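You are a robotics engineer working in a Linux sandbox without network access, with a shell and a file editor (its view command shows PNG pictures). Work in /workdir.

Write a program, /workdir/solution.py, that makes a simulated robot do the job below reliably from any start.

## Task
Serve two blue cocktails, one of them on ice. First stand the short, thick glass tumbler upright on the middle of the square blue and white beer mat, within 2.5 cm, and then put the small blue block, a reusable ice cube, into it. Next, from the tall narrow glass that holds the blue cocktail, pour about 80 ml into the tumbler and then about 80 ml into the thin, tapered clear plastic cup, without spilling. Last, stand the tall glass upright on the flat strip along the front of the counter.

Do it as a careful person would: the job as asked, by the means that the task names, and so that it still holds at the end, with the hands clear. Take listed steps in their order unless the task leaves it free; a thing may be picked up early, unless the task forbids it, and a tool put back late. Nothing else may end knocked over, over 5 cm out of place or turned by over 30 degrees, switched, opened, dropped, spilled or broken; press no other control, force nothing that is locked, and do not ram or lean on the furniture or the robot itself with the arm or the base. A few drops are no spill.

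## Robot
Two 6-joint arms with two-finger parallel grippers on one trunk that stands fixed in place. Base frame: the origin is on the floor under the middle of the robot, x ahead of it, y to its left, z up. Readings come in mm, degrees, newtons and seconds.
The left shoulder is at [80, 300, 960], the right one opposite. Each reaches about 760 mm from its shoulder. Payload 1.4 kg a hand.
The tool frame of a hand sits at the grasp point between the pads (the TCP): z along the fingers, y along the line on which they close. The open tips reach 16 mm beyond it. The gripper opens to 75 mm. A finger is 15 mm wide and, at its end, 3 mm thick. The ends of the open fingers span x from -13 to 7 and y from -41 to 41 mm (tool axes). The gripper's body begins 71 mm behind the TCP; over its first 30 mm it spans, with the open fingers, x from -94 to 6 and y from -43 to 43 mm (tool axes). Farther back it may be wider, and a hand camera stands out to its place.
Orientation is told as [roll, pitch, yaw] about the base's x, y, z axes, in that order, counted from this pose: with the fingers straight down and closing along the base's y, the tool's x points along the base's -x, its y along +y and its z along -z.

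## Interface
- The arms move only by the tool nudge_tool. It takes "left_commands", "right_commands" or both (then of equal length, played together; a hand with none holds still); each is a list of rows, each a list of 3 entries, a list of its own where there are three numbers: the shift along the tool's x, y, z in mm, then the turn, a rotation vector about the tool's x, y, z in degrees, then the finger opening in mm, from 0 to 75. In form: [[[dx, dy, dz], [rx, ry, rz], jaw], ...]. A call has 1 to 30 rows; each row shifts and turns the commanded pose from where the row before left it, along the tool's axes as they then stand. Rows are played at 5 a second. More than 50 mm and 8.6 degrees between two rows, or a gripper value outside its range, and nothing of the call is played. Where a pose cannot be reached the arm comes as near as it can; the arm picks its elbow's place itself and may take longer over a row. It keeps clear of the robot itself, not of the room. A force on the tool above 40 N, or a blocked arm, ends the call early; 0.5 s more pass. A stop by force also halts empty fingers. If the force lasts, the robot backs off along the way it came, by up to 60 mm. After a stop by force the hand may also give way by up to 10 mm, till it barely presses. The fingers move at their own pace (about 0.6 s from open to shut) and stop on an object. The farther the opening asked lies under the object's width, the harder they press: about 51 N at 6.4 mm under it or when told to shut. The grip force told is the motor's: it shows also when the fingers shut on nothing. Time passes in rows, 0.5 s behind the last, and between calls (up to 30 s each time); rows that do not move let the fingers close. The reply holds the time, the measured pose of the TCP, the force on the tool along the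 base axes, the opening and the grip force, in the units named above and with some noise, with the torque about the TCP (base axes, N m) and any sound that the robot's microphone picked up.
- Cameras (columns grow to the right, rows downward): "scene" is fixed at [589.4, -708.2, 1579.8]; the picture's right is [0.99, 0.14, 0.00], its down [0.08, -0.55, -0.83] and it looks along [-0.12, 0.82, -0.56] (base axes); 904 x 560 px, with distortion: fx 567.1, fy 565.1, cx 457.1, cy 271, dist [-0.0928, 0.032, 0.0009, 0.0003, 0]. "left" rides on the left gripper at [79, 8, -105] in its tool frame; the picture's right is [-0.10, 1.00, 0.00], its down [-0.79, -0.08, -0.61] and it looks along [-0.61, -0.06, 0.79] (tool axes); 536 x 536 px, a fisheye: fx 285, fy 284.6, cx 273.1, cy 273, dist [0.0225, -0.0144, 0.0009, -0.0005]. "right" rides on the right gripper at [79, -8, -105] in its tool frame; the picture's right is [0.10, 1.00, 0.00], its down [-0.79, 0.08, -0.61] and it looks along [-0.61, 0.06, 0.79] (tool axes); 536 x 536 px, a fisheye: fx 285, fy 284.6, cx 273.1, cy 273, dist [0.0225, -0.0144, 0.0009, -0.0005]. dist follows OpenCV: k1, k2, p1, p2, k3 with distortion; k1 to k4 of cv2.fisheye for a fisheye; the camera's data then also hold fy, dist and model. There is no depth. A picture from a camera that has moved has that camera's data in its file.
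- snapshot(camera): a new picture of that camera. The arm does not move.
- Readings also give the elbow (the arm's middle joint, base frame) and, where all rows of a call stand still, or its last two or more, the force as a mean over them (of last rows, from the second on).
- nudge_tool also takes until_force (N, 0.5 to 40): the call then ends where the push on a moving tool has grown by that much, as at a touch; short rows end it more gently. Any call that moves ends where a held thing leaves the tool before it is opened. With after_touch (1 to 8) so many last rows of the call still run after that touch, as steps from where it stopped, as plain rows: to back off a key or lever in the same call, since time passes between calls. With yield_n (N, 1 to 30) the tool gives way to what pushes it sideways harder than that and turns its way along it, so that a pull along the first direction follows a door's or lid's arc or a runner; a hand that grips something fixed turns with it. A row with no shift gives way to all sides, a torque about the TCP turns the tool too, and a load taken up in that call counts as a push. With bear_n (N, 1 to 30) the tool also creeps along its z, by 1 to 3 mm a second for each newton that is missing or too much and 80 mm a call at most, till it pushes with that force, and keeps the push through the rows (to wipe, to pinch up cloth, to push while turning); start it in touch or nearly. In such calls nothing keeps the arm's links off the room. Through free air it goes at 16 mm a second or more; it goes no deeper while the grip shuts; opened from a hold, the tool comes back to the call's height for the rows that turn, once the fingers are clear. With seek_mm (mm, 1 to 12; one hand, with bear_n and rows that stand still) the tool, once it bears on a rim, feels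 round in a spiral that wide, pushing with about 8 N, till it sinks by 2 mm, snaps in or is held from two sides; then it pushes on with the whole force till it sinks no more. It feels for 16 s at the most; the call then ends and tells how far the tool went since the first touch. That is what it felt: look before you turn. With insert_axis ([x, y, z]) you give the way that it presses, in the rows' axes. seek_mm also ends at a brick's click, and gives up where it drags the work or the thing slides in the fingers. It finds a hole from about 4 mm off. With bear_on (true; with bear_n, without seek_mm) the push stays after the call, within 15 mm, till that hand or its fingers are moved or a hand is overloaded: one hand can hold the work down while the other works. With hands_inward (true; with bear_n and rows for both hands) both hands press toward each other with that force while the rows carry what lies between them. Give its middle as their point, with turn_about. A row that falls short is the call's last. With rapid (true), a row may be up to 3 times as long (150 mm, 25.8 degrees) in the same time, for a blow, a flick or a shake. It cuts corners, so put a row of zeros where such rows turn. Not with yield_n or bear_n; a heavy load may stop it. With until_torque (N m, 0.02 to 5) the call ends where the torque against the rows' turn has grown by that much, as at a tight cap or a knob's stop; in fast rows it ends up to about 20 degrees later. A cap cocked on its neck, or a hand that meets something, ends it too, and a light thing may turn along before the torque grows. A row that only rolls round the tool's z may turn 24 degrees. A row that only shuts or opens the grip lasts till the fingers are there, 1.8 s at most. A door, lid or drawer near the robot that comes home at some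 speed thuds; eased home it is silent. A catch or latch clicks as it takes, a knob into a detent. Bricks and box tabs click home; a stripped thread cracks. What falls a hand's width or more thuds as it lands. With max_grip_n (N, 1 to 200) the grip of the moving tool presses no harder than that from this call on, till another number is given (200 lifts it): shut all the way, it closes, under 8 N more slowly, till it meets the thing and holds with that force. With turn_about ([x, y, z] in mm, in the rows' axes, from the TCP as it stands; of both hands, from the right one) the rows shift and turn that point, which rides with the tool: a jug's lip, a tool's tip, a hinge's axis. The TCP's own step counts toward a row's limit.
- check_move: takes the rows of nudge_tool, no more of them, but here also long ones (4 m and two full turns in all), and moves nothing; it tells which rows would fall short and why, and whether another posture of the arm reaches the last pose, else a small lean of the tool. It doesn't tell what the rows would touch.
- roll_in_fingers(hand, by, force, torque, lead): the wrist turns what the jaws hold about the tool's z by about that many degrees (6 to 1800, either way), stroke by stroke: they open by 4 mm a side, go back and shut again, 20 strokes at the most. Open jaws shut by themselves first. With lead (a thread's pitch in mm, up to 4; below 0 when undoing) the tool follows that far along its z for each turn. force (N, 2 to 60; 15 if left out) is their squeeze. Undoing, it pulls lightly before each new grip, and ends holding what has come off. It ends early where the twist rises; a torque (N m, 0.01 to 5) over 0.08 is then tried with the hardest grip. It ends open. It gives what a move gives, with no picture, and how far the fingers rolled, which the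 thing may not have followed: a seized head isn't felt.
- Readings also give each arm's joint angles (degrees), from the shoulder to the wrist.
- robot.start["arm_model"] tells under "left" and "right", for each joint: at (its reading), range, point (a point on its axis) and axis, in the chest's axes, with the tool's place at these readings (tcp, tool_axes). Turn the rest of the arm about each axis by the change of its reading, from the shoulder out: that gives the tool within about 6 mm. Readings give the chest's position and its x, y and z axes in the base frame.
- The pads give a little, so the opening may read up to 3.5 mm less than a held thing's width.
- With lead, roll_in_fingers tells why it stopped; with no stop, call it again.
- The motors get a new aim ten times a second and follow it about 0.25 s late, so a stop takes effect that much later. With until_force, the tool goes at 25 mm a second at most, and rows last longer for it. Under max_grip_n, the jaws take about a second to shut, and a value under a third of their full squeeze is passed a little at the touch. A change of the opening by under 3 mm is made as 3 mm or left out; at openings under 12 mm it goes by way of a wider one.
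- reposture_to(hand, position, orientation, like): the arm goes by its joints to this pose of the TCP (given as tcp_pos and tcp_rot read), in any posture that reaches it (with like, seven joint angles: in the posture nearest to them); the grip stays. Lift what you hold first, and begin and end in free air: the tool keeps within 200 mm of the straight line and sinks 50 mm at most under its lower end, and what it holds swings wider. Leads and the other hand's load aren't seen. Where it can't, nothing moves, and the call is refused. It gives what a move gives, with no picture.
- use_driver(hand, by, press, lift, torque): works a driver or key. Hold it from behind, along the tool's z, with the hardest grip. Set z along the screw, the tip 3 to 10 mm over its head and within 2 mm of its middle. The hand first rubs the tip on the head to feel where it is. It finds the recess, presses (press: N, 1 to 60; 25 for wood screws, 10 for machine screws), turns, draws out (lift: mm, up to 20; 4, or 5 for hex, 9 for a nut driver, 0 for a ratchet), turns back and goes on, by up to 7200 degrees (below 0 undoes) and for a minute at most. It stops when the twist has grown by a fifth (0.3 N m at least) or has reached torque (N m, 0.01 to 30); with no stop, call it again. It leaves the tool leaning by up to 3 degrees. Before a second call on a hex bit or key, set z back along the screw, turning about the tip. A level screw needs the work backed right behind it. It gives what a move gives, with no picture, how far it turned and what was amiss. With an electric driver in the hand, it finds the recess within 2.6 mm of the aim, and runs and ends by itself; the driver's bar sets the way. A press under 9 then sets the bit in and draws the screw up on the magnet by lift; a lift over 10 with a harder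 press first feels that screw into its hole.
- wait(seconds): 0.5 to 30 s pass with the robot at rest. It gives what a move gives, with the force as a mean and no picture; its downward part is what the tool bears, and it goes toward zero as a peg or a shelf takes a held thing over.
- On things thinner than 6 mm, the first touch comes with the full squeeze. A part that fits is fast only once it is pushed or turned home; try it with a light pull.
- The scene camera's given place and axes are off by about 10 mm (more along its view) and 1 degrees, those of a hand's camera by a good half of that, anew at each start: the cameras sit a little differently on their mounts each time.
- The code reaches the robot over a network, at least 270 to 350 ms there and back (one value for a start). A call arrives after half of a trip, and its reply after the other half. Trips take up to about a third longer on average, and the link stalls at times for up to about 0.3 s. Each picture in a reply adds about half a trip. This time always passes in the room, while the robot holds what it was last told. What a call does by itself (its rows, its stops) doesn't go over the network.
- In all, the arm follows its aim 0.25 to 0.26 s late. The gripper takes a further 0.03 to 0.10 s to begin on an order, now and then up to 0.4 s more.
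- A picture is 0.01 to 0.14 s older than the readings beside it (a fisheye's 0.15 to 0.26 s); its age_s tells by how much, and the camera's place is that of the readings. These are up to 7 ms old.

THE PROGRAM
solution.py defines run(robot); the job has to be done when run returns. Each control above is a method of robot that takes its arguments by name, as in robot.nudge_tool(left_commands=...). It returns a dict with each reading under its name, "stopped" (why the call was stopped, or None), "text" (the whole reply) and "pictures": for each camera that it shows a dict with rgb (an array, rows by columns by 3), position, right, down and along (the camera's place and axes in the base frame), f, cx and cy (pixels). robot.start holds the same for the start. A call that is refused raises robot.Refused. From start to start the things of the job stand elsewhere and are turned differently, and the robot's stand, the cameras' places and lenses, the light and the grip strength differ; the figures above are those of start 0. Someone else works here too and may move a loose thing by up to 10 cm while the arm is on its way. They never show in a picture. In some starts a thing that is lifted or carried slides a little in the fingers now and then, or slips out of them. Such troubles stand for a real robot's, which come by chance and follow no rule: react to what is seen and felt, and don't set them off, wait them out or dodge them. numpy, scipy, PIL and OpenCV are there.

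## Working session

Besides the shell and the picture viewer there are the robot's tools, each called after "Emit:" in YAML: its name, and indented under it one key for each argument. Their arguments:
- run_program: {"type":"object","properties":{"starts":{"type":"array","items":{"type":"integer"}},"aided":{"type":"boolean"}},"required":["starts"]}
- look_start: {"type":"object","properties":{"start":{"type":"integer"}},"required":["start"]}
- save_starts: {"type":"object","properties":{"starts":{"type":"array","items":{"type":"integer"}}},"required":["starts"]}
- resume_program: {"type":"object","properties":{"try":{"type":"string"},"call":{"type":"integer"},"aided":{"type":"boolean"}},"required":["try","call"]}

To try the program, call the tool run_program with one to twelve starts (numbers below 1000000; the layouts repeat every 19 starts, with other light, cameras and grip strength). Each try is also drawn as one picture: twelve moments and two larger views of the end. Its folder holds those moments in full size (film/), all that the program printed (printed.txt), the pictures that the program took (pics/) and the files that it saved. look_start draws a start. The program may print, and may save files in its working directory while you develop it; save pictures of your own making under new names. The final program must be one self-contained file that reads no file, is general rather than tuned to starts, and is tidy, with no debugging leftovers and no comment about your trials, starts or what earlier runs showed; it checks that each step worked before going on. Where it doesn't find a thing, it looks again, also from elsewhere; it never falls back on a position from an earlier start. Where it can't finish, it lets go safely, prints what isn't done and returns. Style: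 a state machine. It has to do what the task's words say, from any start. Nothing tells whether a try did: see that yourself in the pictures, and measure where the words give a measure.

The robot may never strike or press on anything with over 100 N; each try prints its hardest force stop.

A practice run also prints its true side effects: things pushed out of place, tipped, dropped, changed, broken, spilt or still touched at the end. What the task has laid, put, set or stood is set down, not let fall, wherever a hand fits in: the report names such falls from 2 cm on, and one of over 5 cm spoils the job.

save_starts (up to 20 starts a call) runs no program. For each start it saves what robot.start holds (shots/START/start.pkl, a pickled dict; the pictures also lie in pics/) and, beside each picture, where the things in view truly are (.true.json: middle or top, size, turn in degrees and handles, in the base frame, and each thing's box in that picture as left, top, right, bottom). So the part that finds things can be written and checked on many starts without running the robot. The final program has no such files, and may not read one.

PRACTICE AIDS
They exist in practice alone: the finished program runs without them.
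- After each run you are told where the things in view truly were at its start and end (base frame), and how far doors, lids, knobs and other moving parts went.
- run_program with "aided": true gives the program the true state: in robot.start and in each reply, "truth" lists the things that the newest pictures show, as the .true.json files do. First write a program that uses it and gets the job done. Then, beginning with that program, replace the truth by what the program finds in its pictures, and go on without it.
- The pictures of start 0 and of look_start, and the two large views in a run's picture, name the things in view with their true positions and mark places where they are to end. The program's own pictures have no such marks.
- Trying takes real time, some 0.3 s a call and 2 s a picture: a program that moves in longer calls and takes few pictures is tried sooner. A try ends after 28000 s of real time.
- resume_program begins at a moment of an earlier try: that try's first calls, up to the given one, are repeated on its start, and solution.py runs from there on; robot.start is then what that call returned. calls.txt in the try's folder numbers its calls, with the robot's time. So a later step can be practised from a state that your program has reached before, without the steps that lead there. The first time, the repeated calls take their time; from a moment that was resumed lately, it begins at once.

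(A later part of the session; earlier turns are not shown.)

View /tmp/a.png

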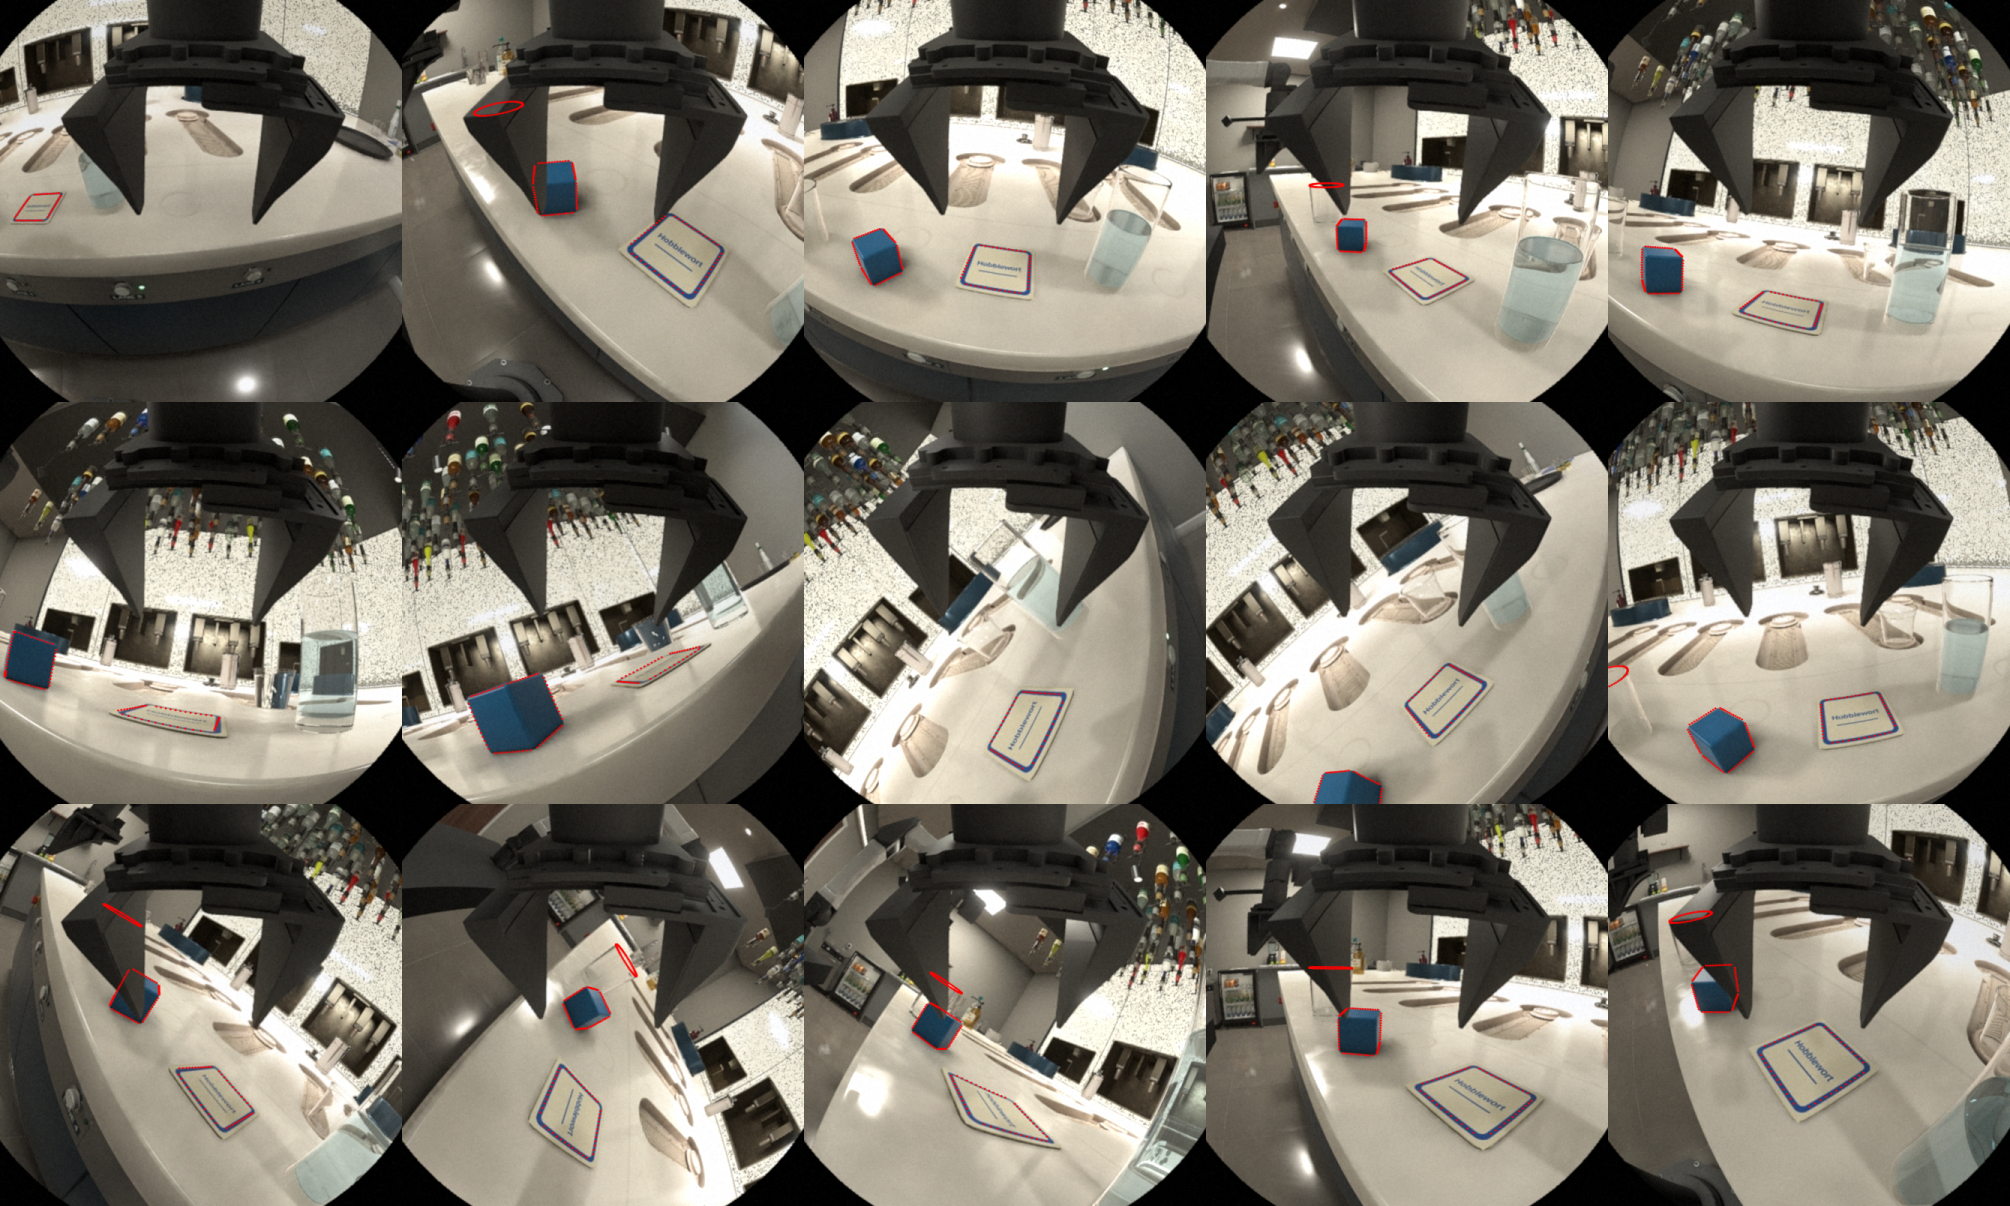

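```bash
cd /workdir; cat > /tmp/l.py <<'E'
import sys; sys.path.insert(0,'dev')
from truepose import *
m=module()
L=pickle.load(open('/workdir/runs/007_start0/log.pkl','rb'))
A=m.Arm(L[0]['arm_model']['right'],np.array([0,0,960.]),-1)
p,R=L[-2]['hands']['right']['command']
for row in L[-1]['kw']['right_commands']:
    p=p+R@row[0]; R=R@m.turn(row[1]); print(np.array(row[0]),np.array(row[1]),p,R2rpy(R),A.posture(p,R)[0],A.ease(p,R))
print(L[-3]['text'])
E
python3 /tmp/l.py
```

```text
[-0.26  6.95  1.08] [-0.32  0.09 -1.03] [ 313.39 -360.44 1039.07] [ -0.05 -19.91 -13.91] [-13.36  -9.82  99.85  70.06  90.24   0.52] 17.938776039798654
[-0.77 13.89  2.24] [-0.65  0.18 -2.05] [ 318.18 -347.32 1037.21] [ -0.14 -19.73 -11.72] [-10.22  -9.33  99.84  69.76  90.65   1.42] 18.24238795589602
[-1.91 20.73  3.59] [-0.97  0.27 -3.08] [ 325.35 -327.65 1034.43] [ -0.27 -19.45  -8.45] [-5.64 -8.28 99.57 69.28 91.2   2.65] 18.717279120452076
[-4.05 27.38  5.24] [-1.3   0.35 -4.11] [ 334.92 -301.41 1030.71] [ -0.41 -19.08  -4.1 ] [ 0.15 -6.33 98.69 68.64 91.79  4.02] 19.361221045557812
[-6.03 26.9   5.83] [-1.3   0.35 -4.11] [ 344.49 -275.17 1027.  ] [ -0.52 -18.69   0.23] [ 5.5  -3.82 97.21 68.03 92.2   4.99] 19.96959854118873
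[-7.98 26.26  6.38] [-1.3   0.35 -4.11] [ 354.06 -248.94 1023.28] [ -0.59 -18.3    4.56] [10.38 -0.8  95.12 67.52 92.41  5.53] 20.478241616235664
[-9.87 25.46  6.91] [-1.3   0.35 -4.11] [ 363.63 -222.7  1019.57] [ -0.64 -17.9    8.88] [14.79  2.68 92.38 67.19 92.45  5.63] 20.814182714799102
[-11.71  24.53   7.41] [-1.3   0.35 -4.11] [ 373.2  -196.46 1015.86] [ -0.65 -17.5   13.19] [18.75  6.59 88.95 67.1  92.32  5.31] 20.898535258853144
[-13.48  23.45   7.88] [-1.3   0.35 -4.11] [ 382.77 -170.23 1012.14] [ -0.64 -17.1   17.49] [22.3  10.88 84.77 67.35 92.05  4.6 ] 20.646540630258954
[-15.17  22.24   8.31] [-1.3   0.35 -4.11] [ 392.34 -143.99 1008.43] [ -0.59 -16.7   21.78] [25.47 15.57 79.75 68.04 91.65  3.53] 19.96302699791559
[-16.77  20.9    8.69] [-1.3   0.35 -4.11] [ 401.9  -117.75 1004.71] [ -0.51 -16.31  26.06] [28.3  20.71 73.74 69.27 91.14  2.15] 18.72989964199826
[-18.27  19.45   9.04] [-1.3   0.35 -4.11] [ 411.47  -91.52 1001.  ] [ -0.4  -15.92  30.33] [30.84 26.39 66.46 71.22 90.54  0.49] 16.776134059894986
[-19.66  17.88   9.35] [-1.3   0.35 -4.11] [421.04 -65.28 997.28] [ -0.26 -15.54  34.6 ] [33.12 32.88 57.36 74.2  89.86 -1.43] 13.795844957668493
[-15.71  12.16   7.21] [-0.97  0.27 -3.08] [428.22 -45.6  994.5 ] [ -0.14 -15.27  37.79] [34.68 38.65 48.56 77.52 89.32 -3.01] 10.477304437946742
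[-10.91   7.45   4.89] [-0.65  0.18 -2.05] [433.   -32.49 992.64] [ -0.05 -15.09  39.92] [35.65 43.34 40.91 80.69 88.94 -4.12] 7.314639945951711
[-5.59  3.5   2.47] [-0.32  0.09 -1.03] [435.4  -25.93 991.71] [ -0.   -15.    40.98] [36.12 46.19 36.04 82.81 88.74 -4.7 ] 5.18529972050078
time: 5.1
left_tcp_pos: [301.8, 301.0, 1033.2]
left_tcp_rot: [0.2, -0.2, -0.1]
left_contact_force: [-3.3, -0.2, -2.8]
left_torque: [0.0, -0.02, -0.02]
left_grip_width: 75.0
left_gripper_force: 0.0
left_joint angles: [-0.1, 3.8, 0.0, 88.4, 87.5, 90.2, -0.2]
left_elbow: [98.2, 299.9, 1223.1]
right_tcp_pos: [305.4, -300.9, 1034.2]
right_tcp_rot: [0.3, -0.3, -0.1]
right_contact_force: [-4.8, -1.0, -4.0]
right_torque: [-0.02, -0.06, -0.03]
right_grip_width: 75.0
right_gripper_force: 0.1
right_joint angles: [-0.4, 4.6, 0.0, 87.4, 87.7, 89.7, -0.3]
right_elbow: [101.0, -300.1, 1222.9]
right hand out of reach, approached as far as the arm can: row 7 (row 7: joint 4 at its end (1 is at the shoulder); short by 5.0 mm and 0.0 degrees)
right joints allow a turn about the tool's z of: [120.0, -120.0]
chest position: [-0.1, -0.0, 960.1]
chest axes: [[1.0, 0.0, 0.0], [0.0, 1.0, 0.0], [0.0, 0.0, 1.0]]
```

```bash
cd /workdir; cat > /tmp/l.py <<'E'
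import sys; sys.path.insert(0,'dev')
from truepose import *
m=module()
log,P=views(m,'runs/007_start12',('right',))
ims=[]
def crop(v,pts,S=4,pad=20,N=640):
    uv=v.project(pts); c=(uv.max(0)+uv.min(0))/2
    im=dots(big(v,S),uv,S,r=1.5); im=cv2.copyMakeBorder(im,N,N,N,N,0); x,y=(c*S).astype(int)+N
    return im[y-N//2:y+N//2,x-N//2:x+N//2]
for k,n in ((1,'mat'),(13,'mat'),(14,'mat'),(6,'cube'),(9,'cube'),(2,'cube')):
    p=P[k]; v=p['v']; t,R=v.read_pose
    x,sc,pts,_=truepose(m,v,t,p['T'],names=('tumbler','mat','cube'),maxd=520)
    s=m.SHAPES[n]; pl=tplace(p['T'][NM[n]])
    pl2,tilt,sc=m.fit(v,s,pl,(6,4,2,2),3,10); print(n,pl2-pl,tilt,sc)
    ims.append(crop(v,s.drawn(v,pl)[0]))
save(ims,cols=3)
E
python3 /tmp/l.py
```

```text
mat [ 4.2  -0.48 -4.9   0.1 ] [ 0.72 -1.81  0.  ] 1.0
mat [ 1.    0.28 -0.77 -0.36] [-0.27 -0.49  0.  ] 1.0
mat [ 0.48  0.37 -1.17 -0.16] [-0.62 -0.91  0.  ] 1.0
cube [ 0.2  -0.13 -0.07  1.02] [0.25 0.26 0.  ] 0.771474301815033
cube [ 2.81  2.06 -3.92 -0.19] [-0.08 -0.32  0.  ] 0.9861111044883728
cube [ 1.38  1.15 -1.55  0.86] [ 0.83 -0.67  0.  ] 0.9020980000495911
```

View /tmp/a.png

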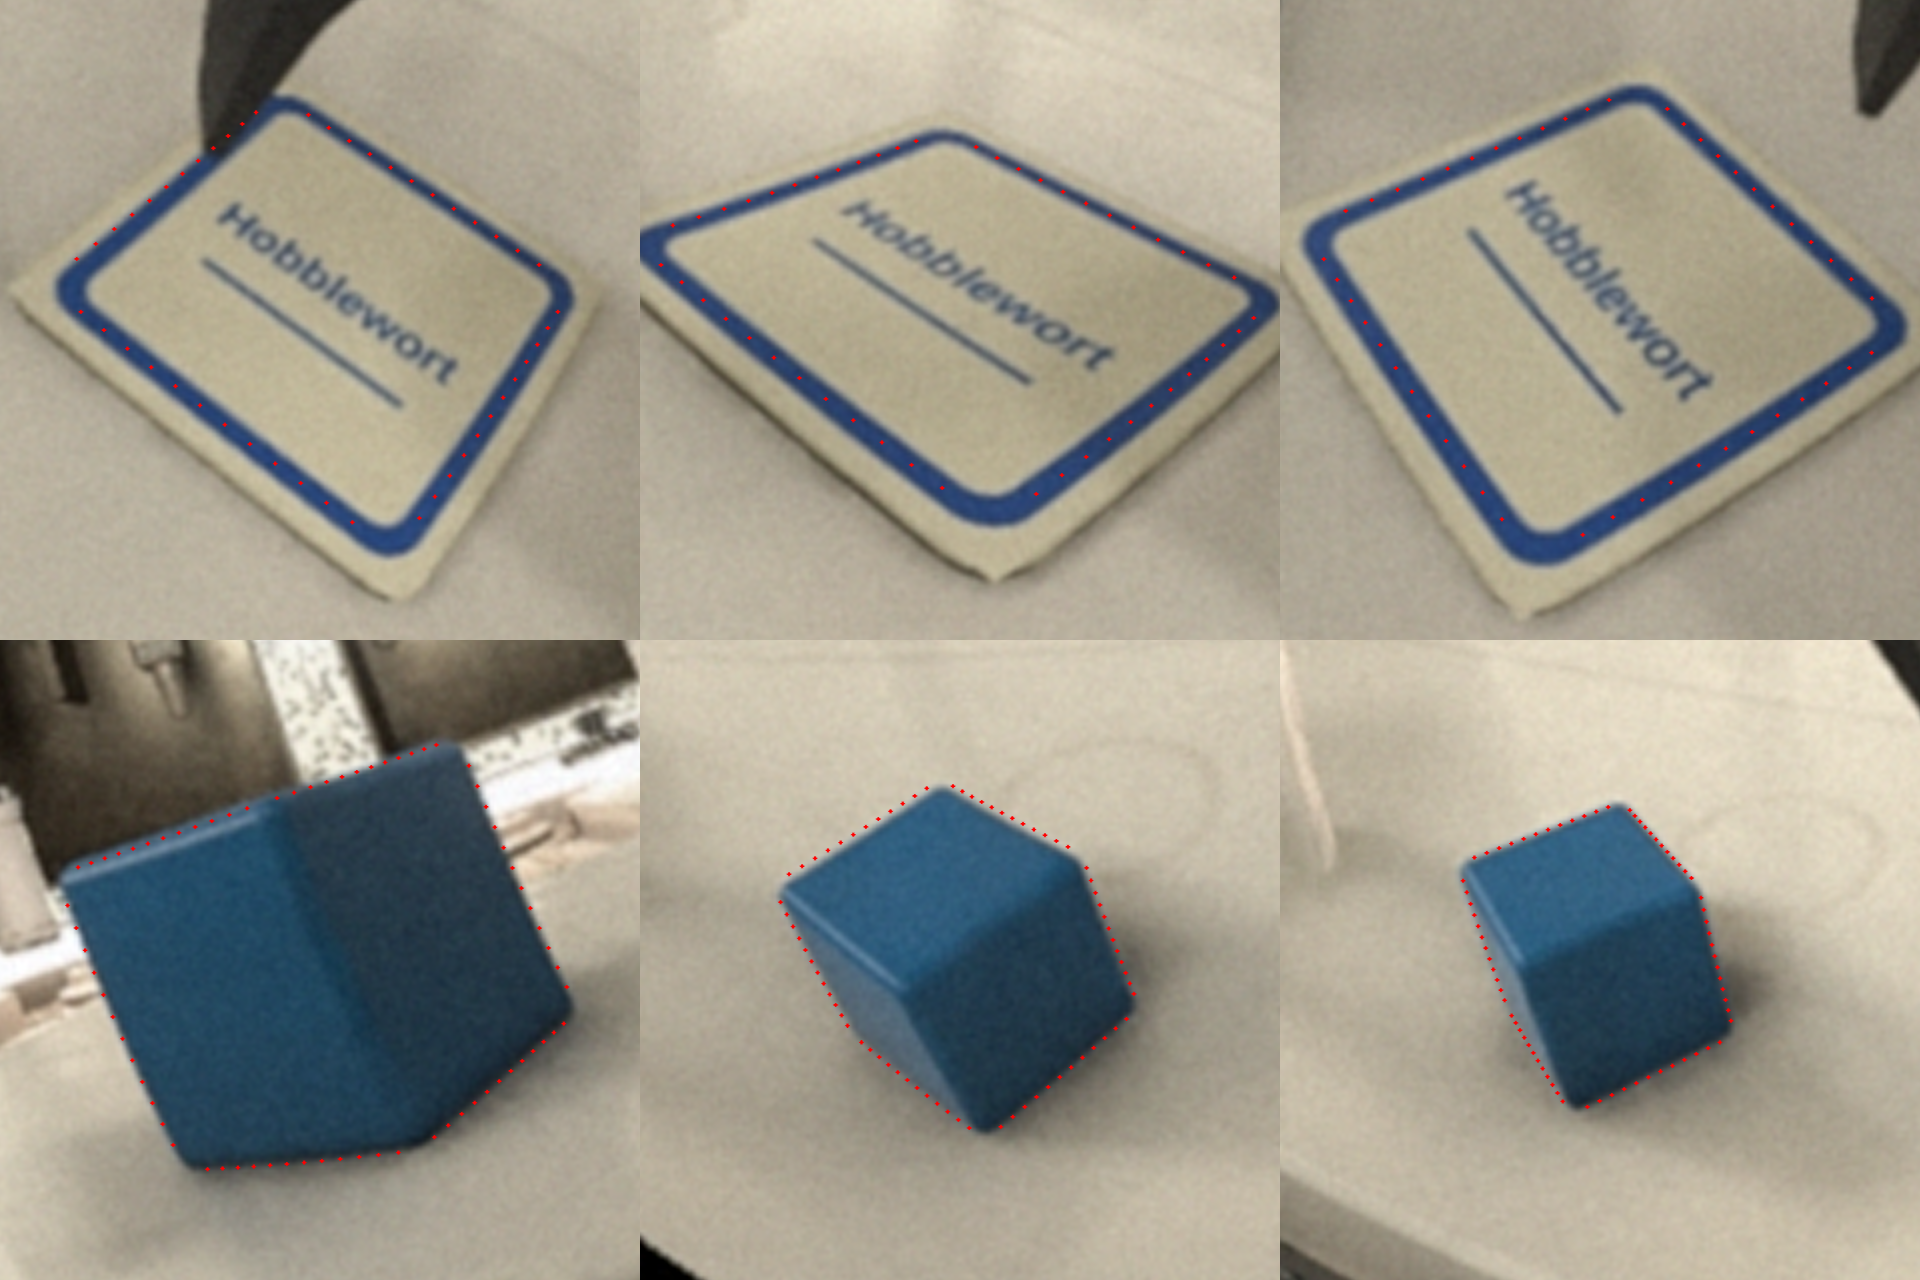

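```bash
cd /workdir; python3 - <<'E'
p='/workdir/src/c_shapes.py'; s=open(p).read()
a=s.index('    rows = np.arange(len(best))'); b=s.index('def solve(')
s=s[:a]+'''    rows = np.arange(len(best))
    near = np.abs(steps - steps[best, None]) <= side / 2 + 0.5
    mass = near * np.maximum(response - 0.4 * response[rows, best, None], 0) + 1e-9 * near
    return mass @ steps / mass.sum(1), np.clip(strength[rows, best] / contrast, 0, 1) * view.sees(pixels)


'''+s[b:]
s=s.replace("steps = np.arange(-int(2 * reach) - side - 1, int(2 * reach) + side + 2) / 2","steps = np.arange(-int(2 * reach) - 2 * side - 1, int(2 * reach) + 2 * side + 2) / 2")
s=s.replace("best = 1 + np.argmax(merit[:, 1:-1], 1)","best = side + np.argmax(merit[:, side:-side], 1)")
open(p,'w').write(s)
p='/workdir/src/b_view.py'; s=open(p).read()
s=s.replace('''"not red": -red / (cv2.dilate(cv2.blur(red, (5, 5)), np.ones((15, 15))) + 20),''','''"not red": -(red / (cv2.dilate(cv2.blur(red, (5, 5)), np.ones((15, 15))) + 20)) ** 2,''')
open(p,'w').write(s)
E
cat > dev/bundle.py <<'E'
import sys; sys.path.insert(0,'dev')
from truepose import *
from scipy.optimize import least_squares
m=module()
log,P=views(m,'runs/007_start12',('right',)); P=P[1:]
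T=P[0]['T']; A=P[0]['arm']; mount=P[0]['mount']
pl={n:tplace(T[NM[n]]) for n in('mat','cube')}
OBS=[]
for p in P:
    v=p['v']; t,R=v.read_pose
    x,sc,pts,_=truepose(m,v,t,T,names=('mat','cube'),maxd=520)
    o={}
    for n in pl:
        s=m.SHAPES[n]
        if not v.sees(v.project(pl[n][:3])): continue
        place,tilt,sc=m.fit(v,s,pl[n],(6,4,2,2),3,10)
        fr=m.turn(tilt)@m.turn([0,0,place[3]]); hub=s.height*m.UP
        eye=(v.position-place[:3]-hub)@fr+hub
        loc,tan=s.outline(eye); W=(loc-hub)@fr.T+hub+place[:3]
        px=v.project(W); nn=m.across(v.project(W+.1*tan@fr.T)-px)
        off,w=m.trace(v,s.channel,px,nn,1.5,m.line_reach(v,s,place) if s.line_width else 0,s.contrast)
        w=w*(np.abs(off)<1)
        if sc>.6: o[n]=(eye,px+off[:,None]*nn,nn,w)
    OBS.append((v,A.posture(t,R)[0],o))
def res(z,sig=(1.5,.4),parts=False):
    dq=z[:6]; m.MAT.frame=z[6]; m.CUBE.rounding=z[7]; bias=z[8]; d={'mat':np.r_[z[9:11],0,z[11]],'cube':np.r_[z[12:14],0,z[14]]}
    E=z[15:].reshape(-1,6); r=[]
    for (v,q,o),e in zip(OBS,E):
        t,R=A.pose(q+dq); t=t+e[:3]; R=m.turn(e[3:])@R
        v.position=t+R@mount[0]; v.axes=R@mount[1]
        for n,(eye,tg,nn,w) in o.items():
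            p=pl[n]+d[n]; W=m.SHAPES[n].outline(eye)[0]@m.turn([0,0,p[3]]).T+p[:3]
            r.append((m.dot(v.project(W)-tg,nn)+(bias if n=='cube' else 0))*w)
    r=np.concatenate(r)
    if parts: return r,E
    return np.r_[r/.6,(E/np.repeat(sig,3)).ravel(),z[9:15]/.3]
z=np.r_[np.zeros(6),39.9,1.8,0,np.zeros(6+6*len(OBS))]
z=least_squares(res,z,max_nfev=8).x
r,E=res(z,parts=True); print('dq',z[:6],'frame,round,bias',z[6:9],z[9:15],'rms',r.std())
for e,(v,q,o) in zip(E,OBS): print(e,q.round(0),list(o))
E
python3 dev/bundle.py
```

```text
dq [-0.71  1.64 -1.17  2.65  0.61 -0.78] frame,round,bias [39.2   2.11 -0.13] [-0.24 -0.63  0.16 -0.23  0.41 -0.3 ] rms 0.20987328758474
[ 2.62 -0.32  5.09 -0.37 -0.55 -0.16] [35. 34. 56. 74. 89. -4.] ['mat', 'cube']
[-0.24  2.25  2.32 -0.16 -0.33  0.15] [ 33.  15.  74.  65. 106.  30.] ['mat', 'cube']
[-0.44  1.63 -0.57  0.02  0.29 -0.19] [ 11.  -7. 106.  44.  64. -29.] ['mat', 'cube']
[ 0.63  0.33 -1.95 -0.18 -0.02 -0.1 ] [ 39. -14. 122.  17. 119.  18.] ['mat', 'cube']
[ 1.98 -1.64 -2.94  0.37 -0.29  0.18] [ 43. -10. 140. -20. 129.  13.] ['mat', 'cube']
[ 1.16  0.64 -1.36 -0.29 -0.07  0.02] [ 53.   4. 125.  -3. 144.  65.] ['cube']
[ 0.33  2.67 -2.79  0.17  0.11  0.22] [ 28. -18. 132.  10. 115.  86.] ['mat']
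[-0.86  2.16 -0.84  0.22  0.11  0.13] [ 25.  -8. 110.  28.  99.  68.] ['mat']
[ 0.19 -0.21  1.48 -0.11 -0.2  -0.13] [ 38.   8.  84.  47. 110.  41.] ['mat', 'cube']
[ 1.64 -1.6  -0.1  -0.32 -0.1  -0.05] [ 48.   1. 111.  25. 119. -12.] ['mat', 'cube']
[ 1.03 -0.73 -2.59 -0.19  0.44  0.25] [ 35. -18. 137.   1.  91. -70.] ['mat', 'cube']
[ 0.57 -1.04 -2.03  0.14  0.07  0.4 ] [ 19. -10. 140. -19.  65. -40.] ['cube']
[ 1.05 -1.34  0.92 -0.24  0.18 -0.25] [ 26.   6. 103.  29.  71. -19.] ['mat', 'cube']
[ 2.06  2.81  4.92  0.14 -0.38 -0.08] [ 23.  35.  56.  71.  82. -24.] ['mat']
```

```bash
cd /workdir; sed -i 's/radius, height, foot, frame = 66.0, 2.0, 0.0, 39.9/radius, height, foot, frame = 66.0, 2.0, 0.0, 39.3/; s/32.0, 45.0, 0.0, 22.5, 1.8/32.0, 45.0, 0.0, 22.5, 2.3/' src/c_shapes.py; cat > /tmp/l.py <<'E'
import sys; sys.path.insert(0,'dev')
from truepose import *
m=module()
ims=[]
for s in list(range(0,20)):
    d,T=shot(s); v=m.View(d['pictures']['scene'])
    b=T['plastic cup']['box']; c=np.array([(b[0]+b[2])/2,(b[1]+b[3])/2]); r=max(b[2]-b[0],b[3]-b[1])*.72
    M=np.float32([[200/r,0,200-200/r*c[0]],[0,200/r,200-200/r*c[1]]])
    ims.append(label(cv2.warpAffine(v.rgb,M,(400,401),flags=cv2.INTER_CUBIC).clip(0,255).astype(np.uint8),s))
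save(ims,cols=5)
E
python3 /tmp/l.py
```

```text
(no output)
```

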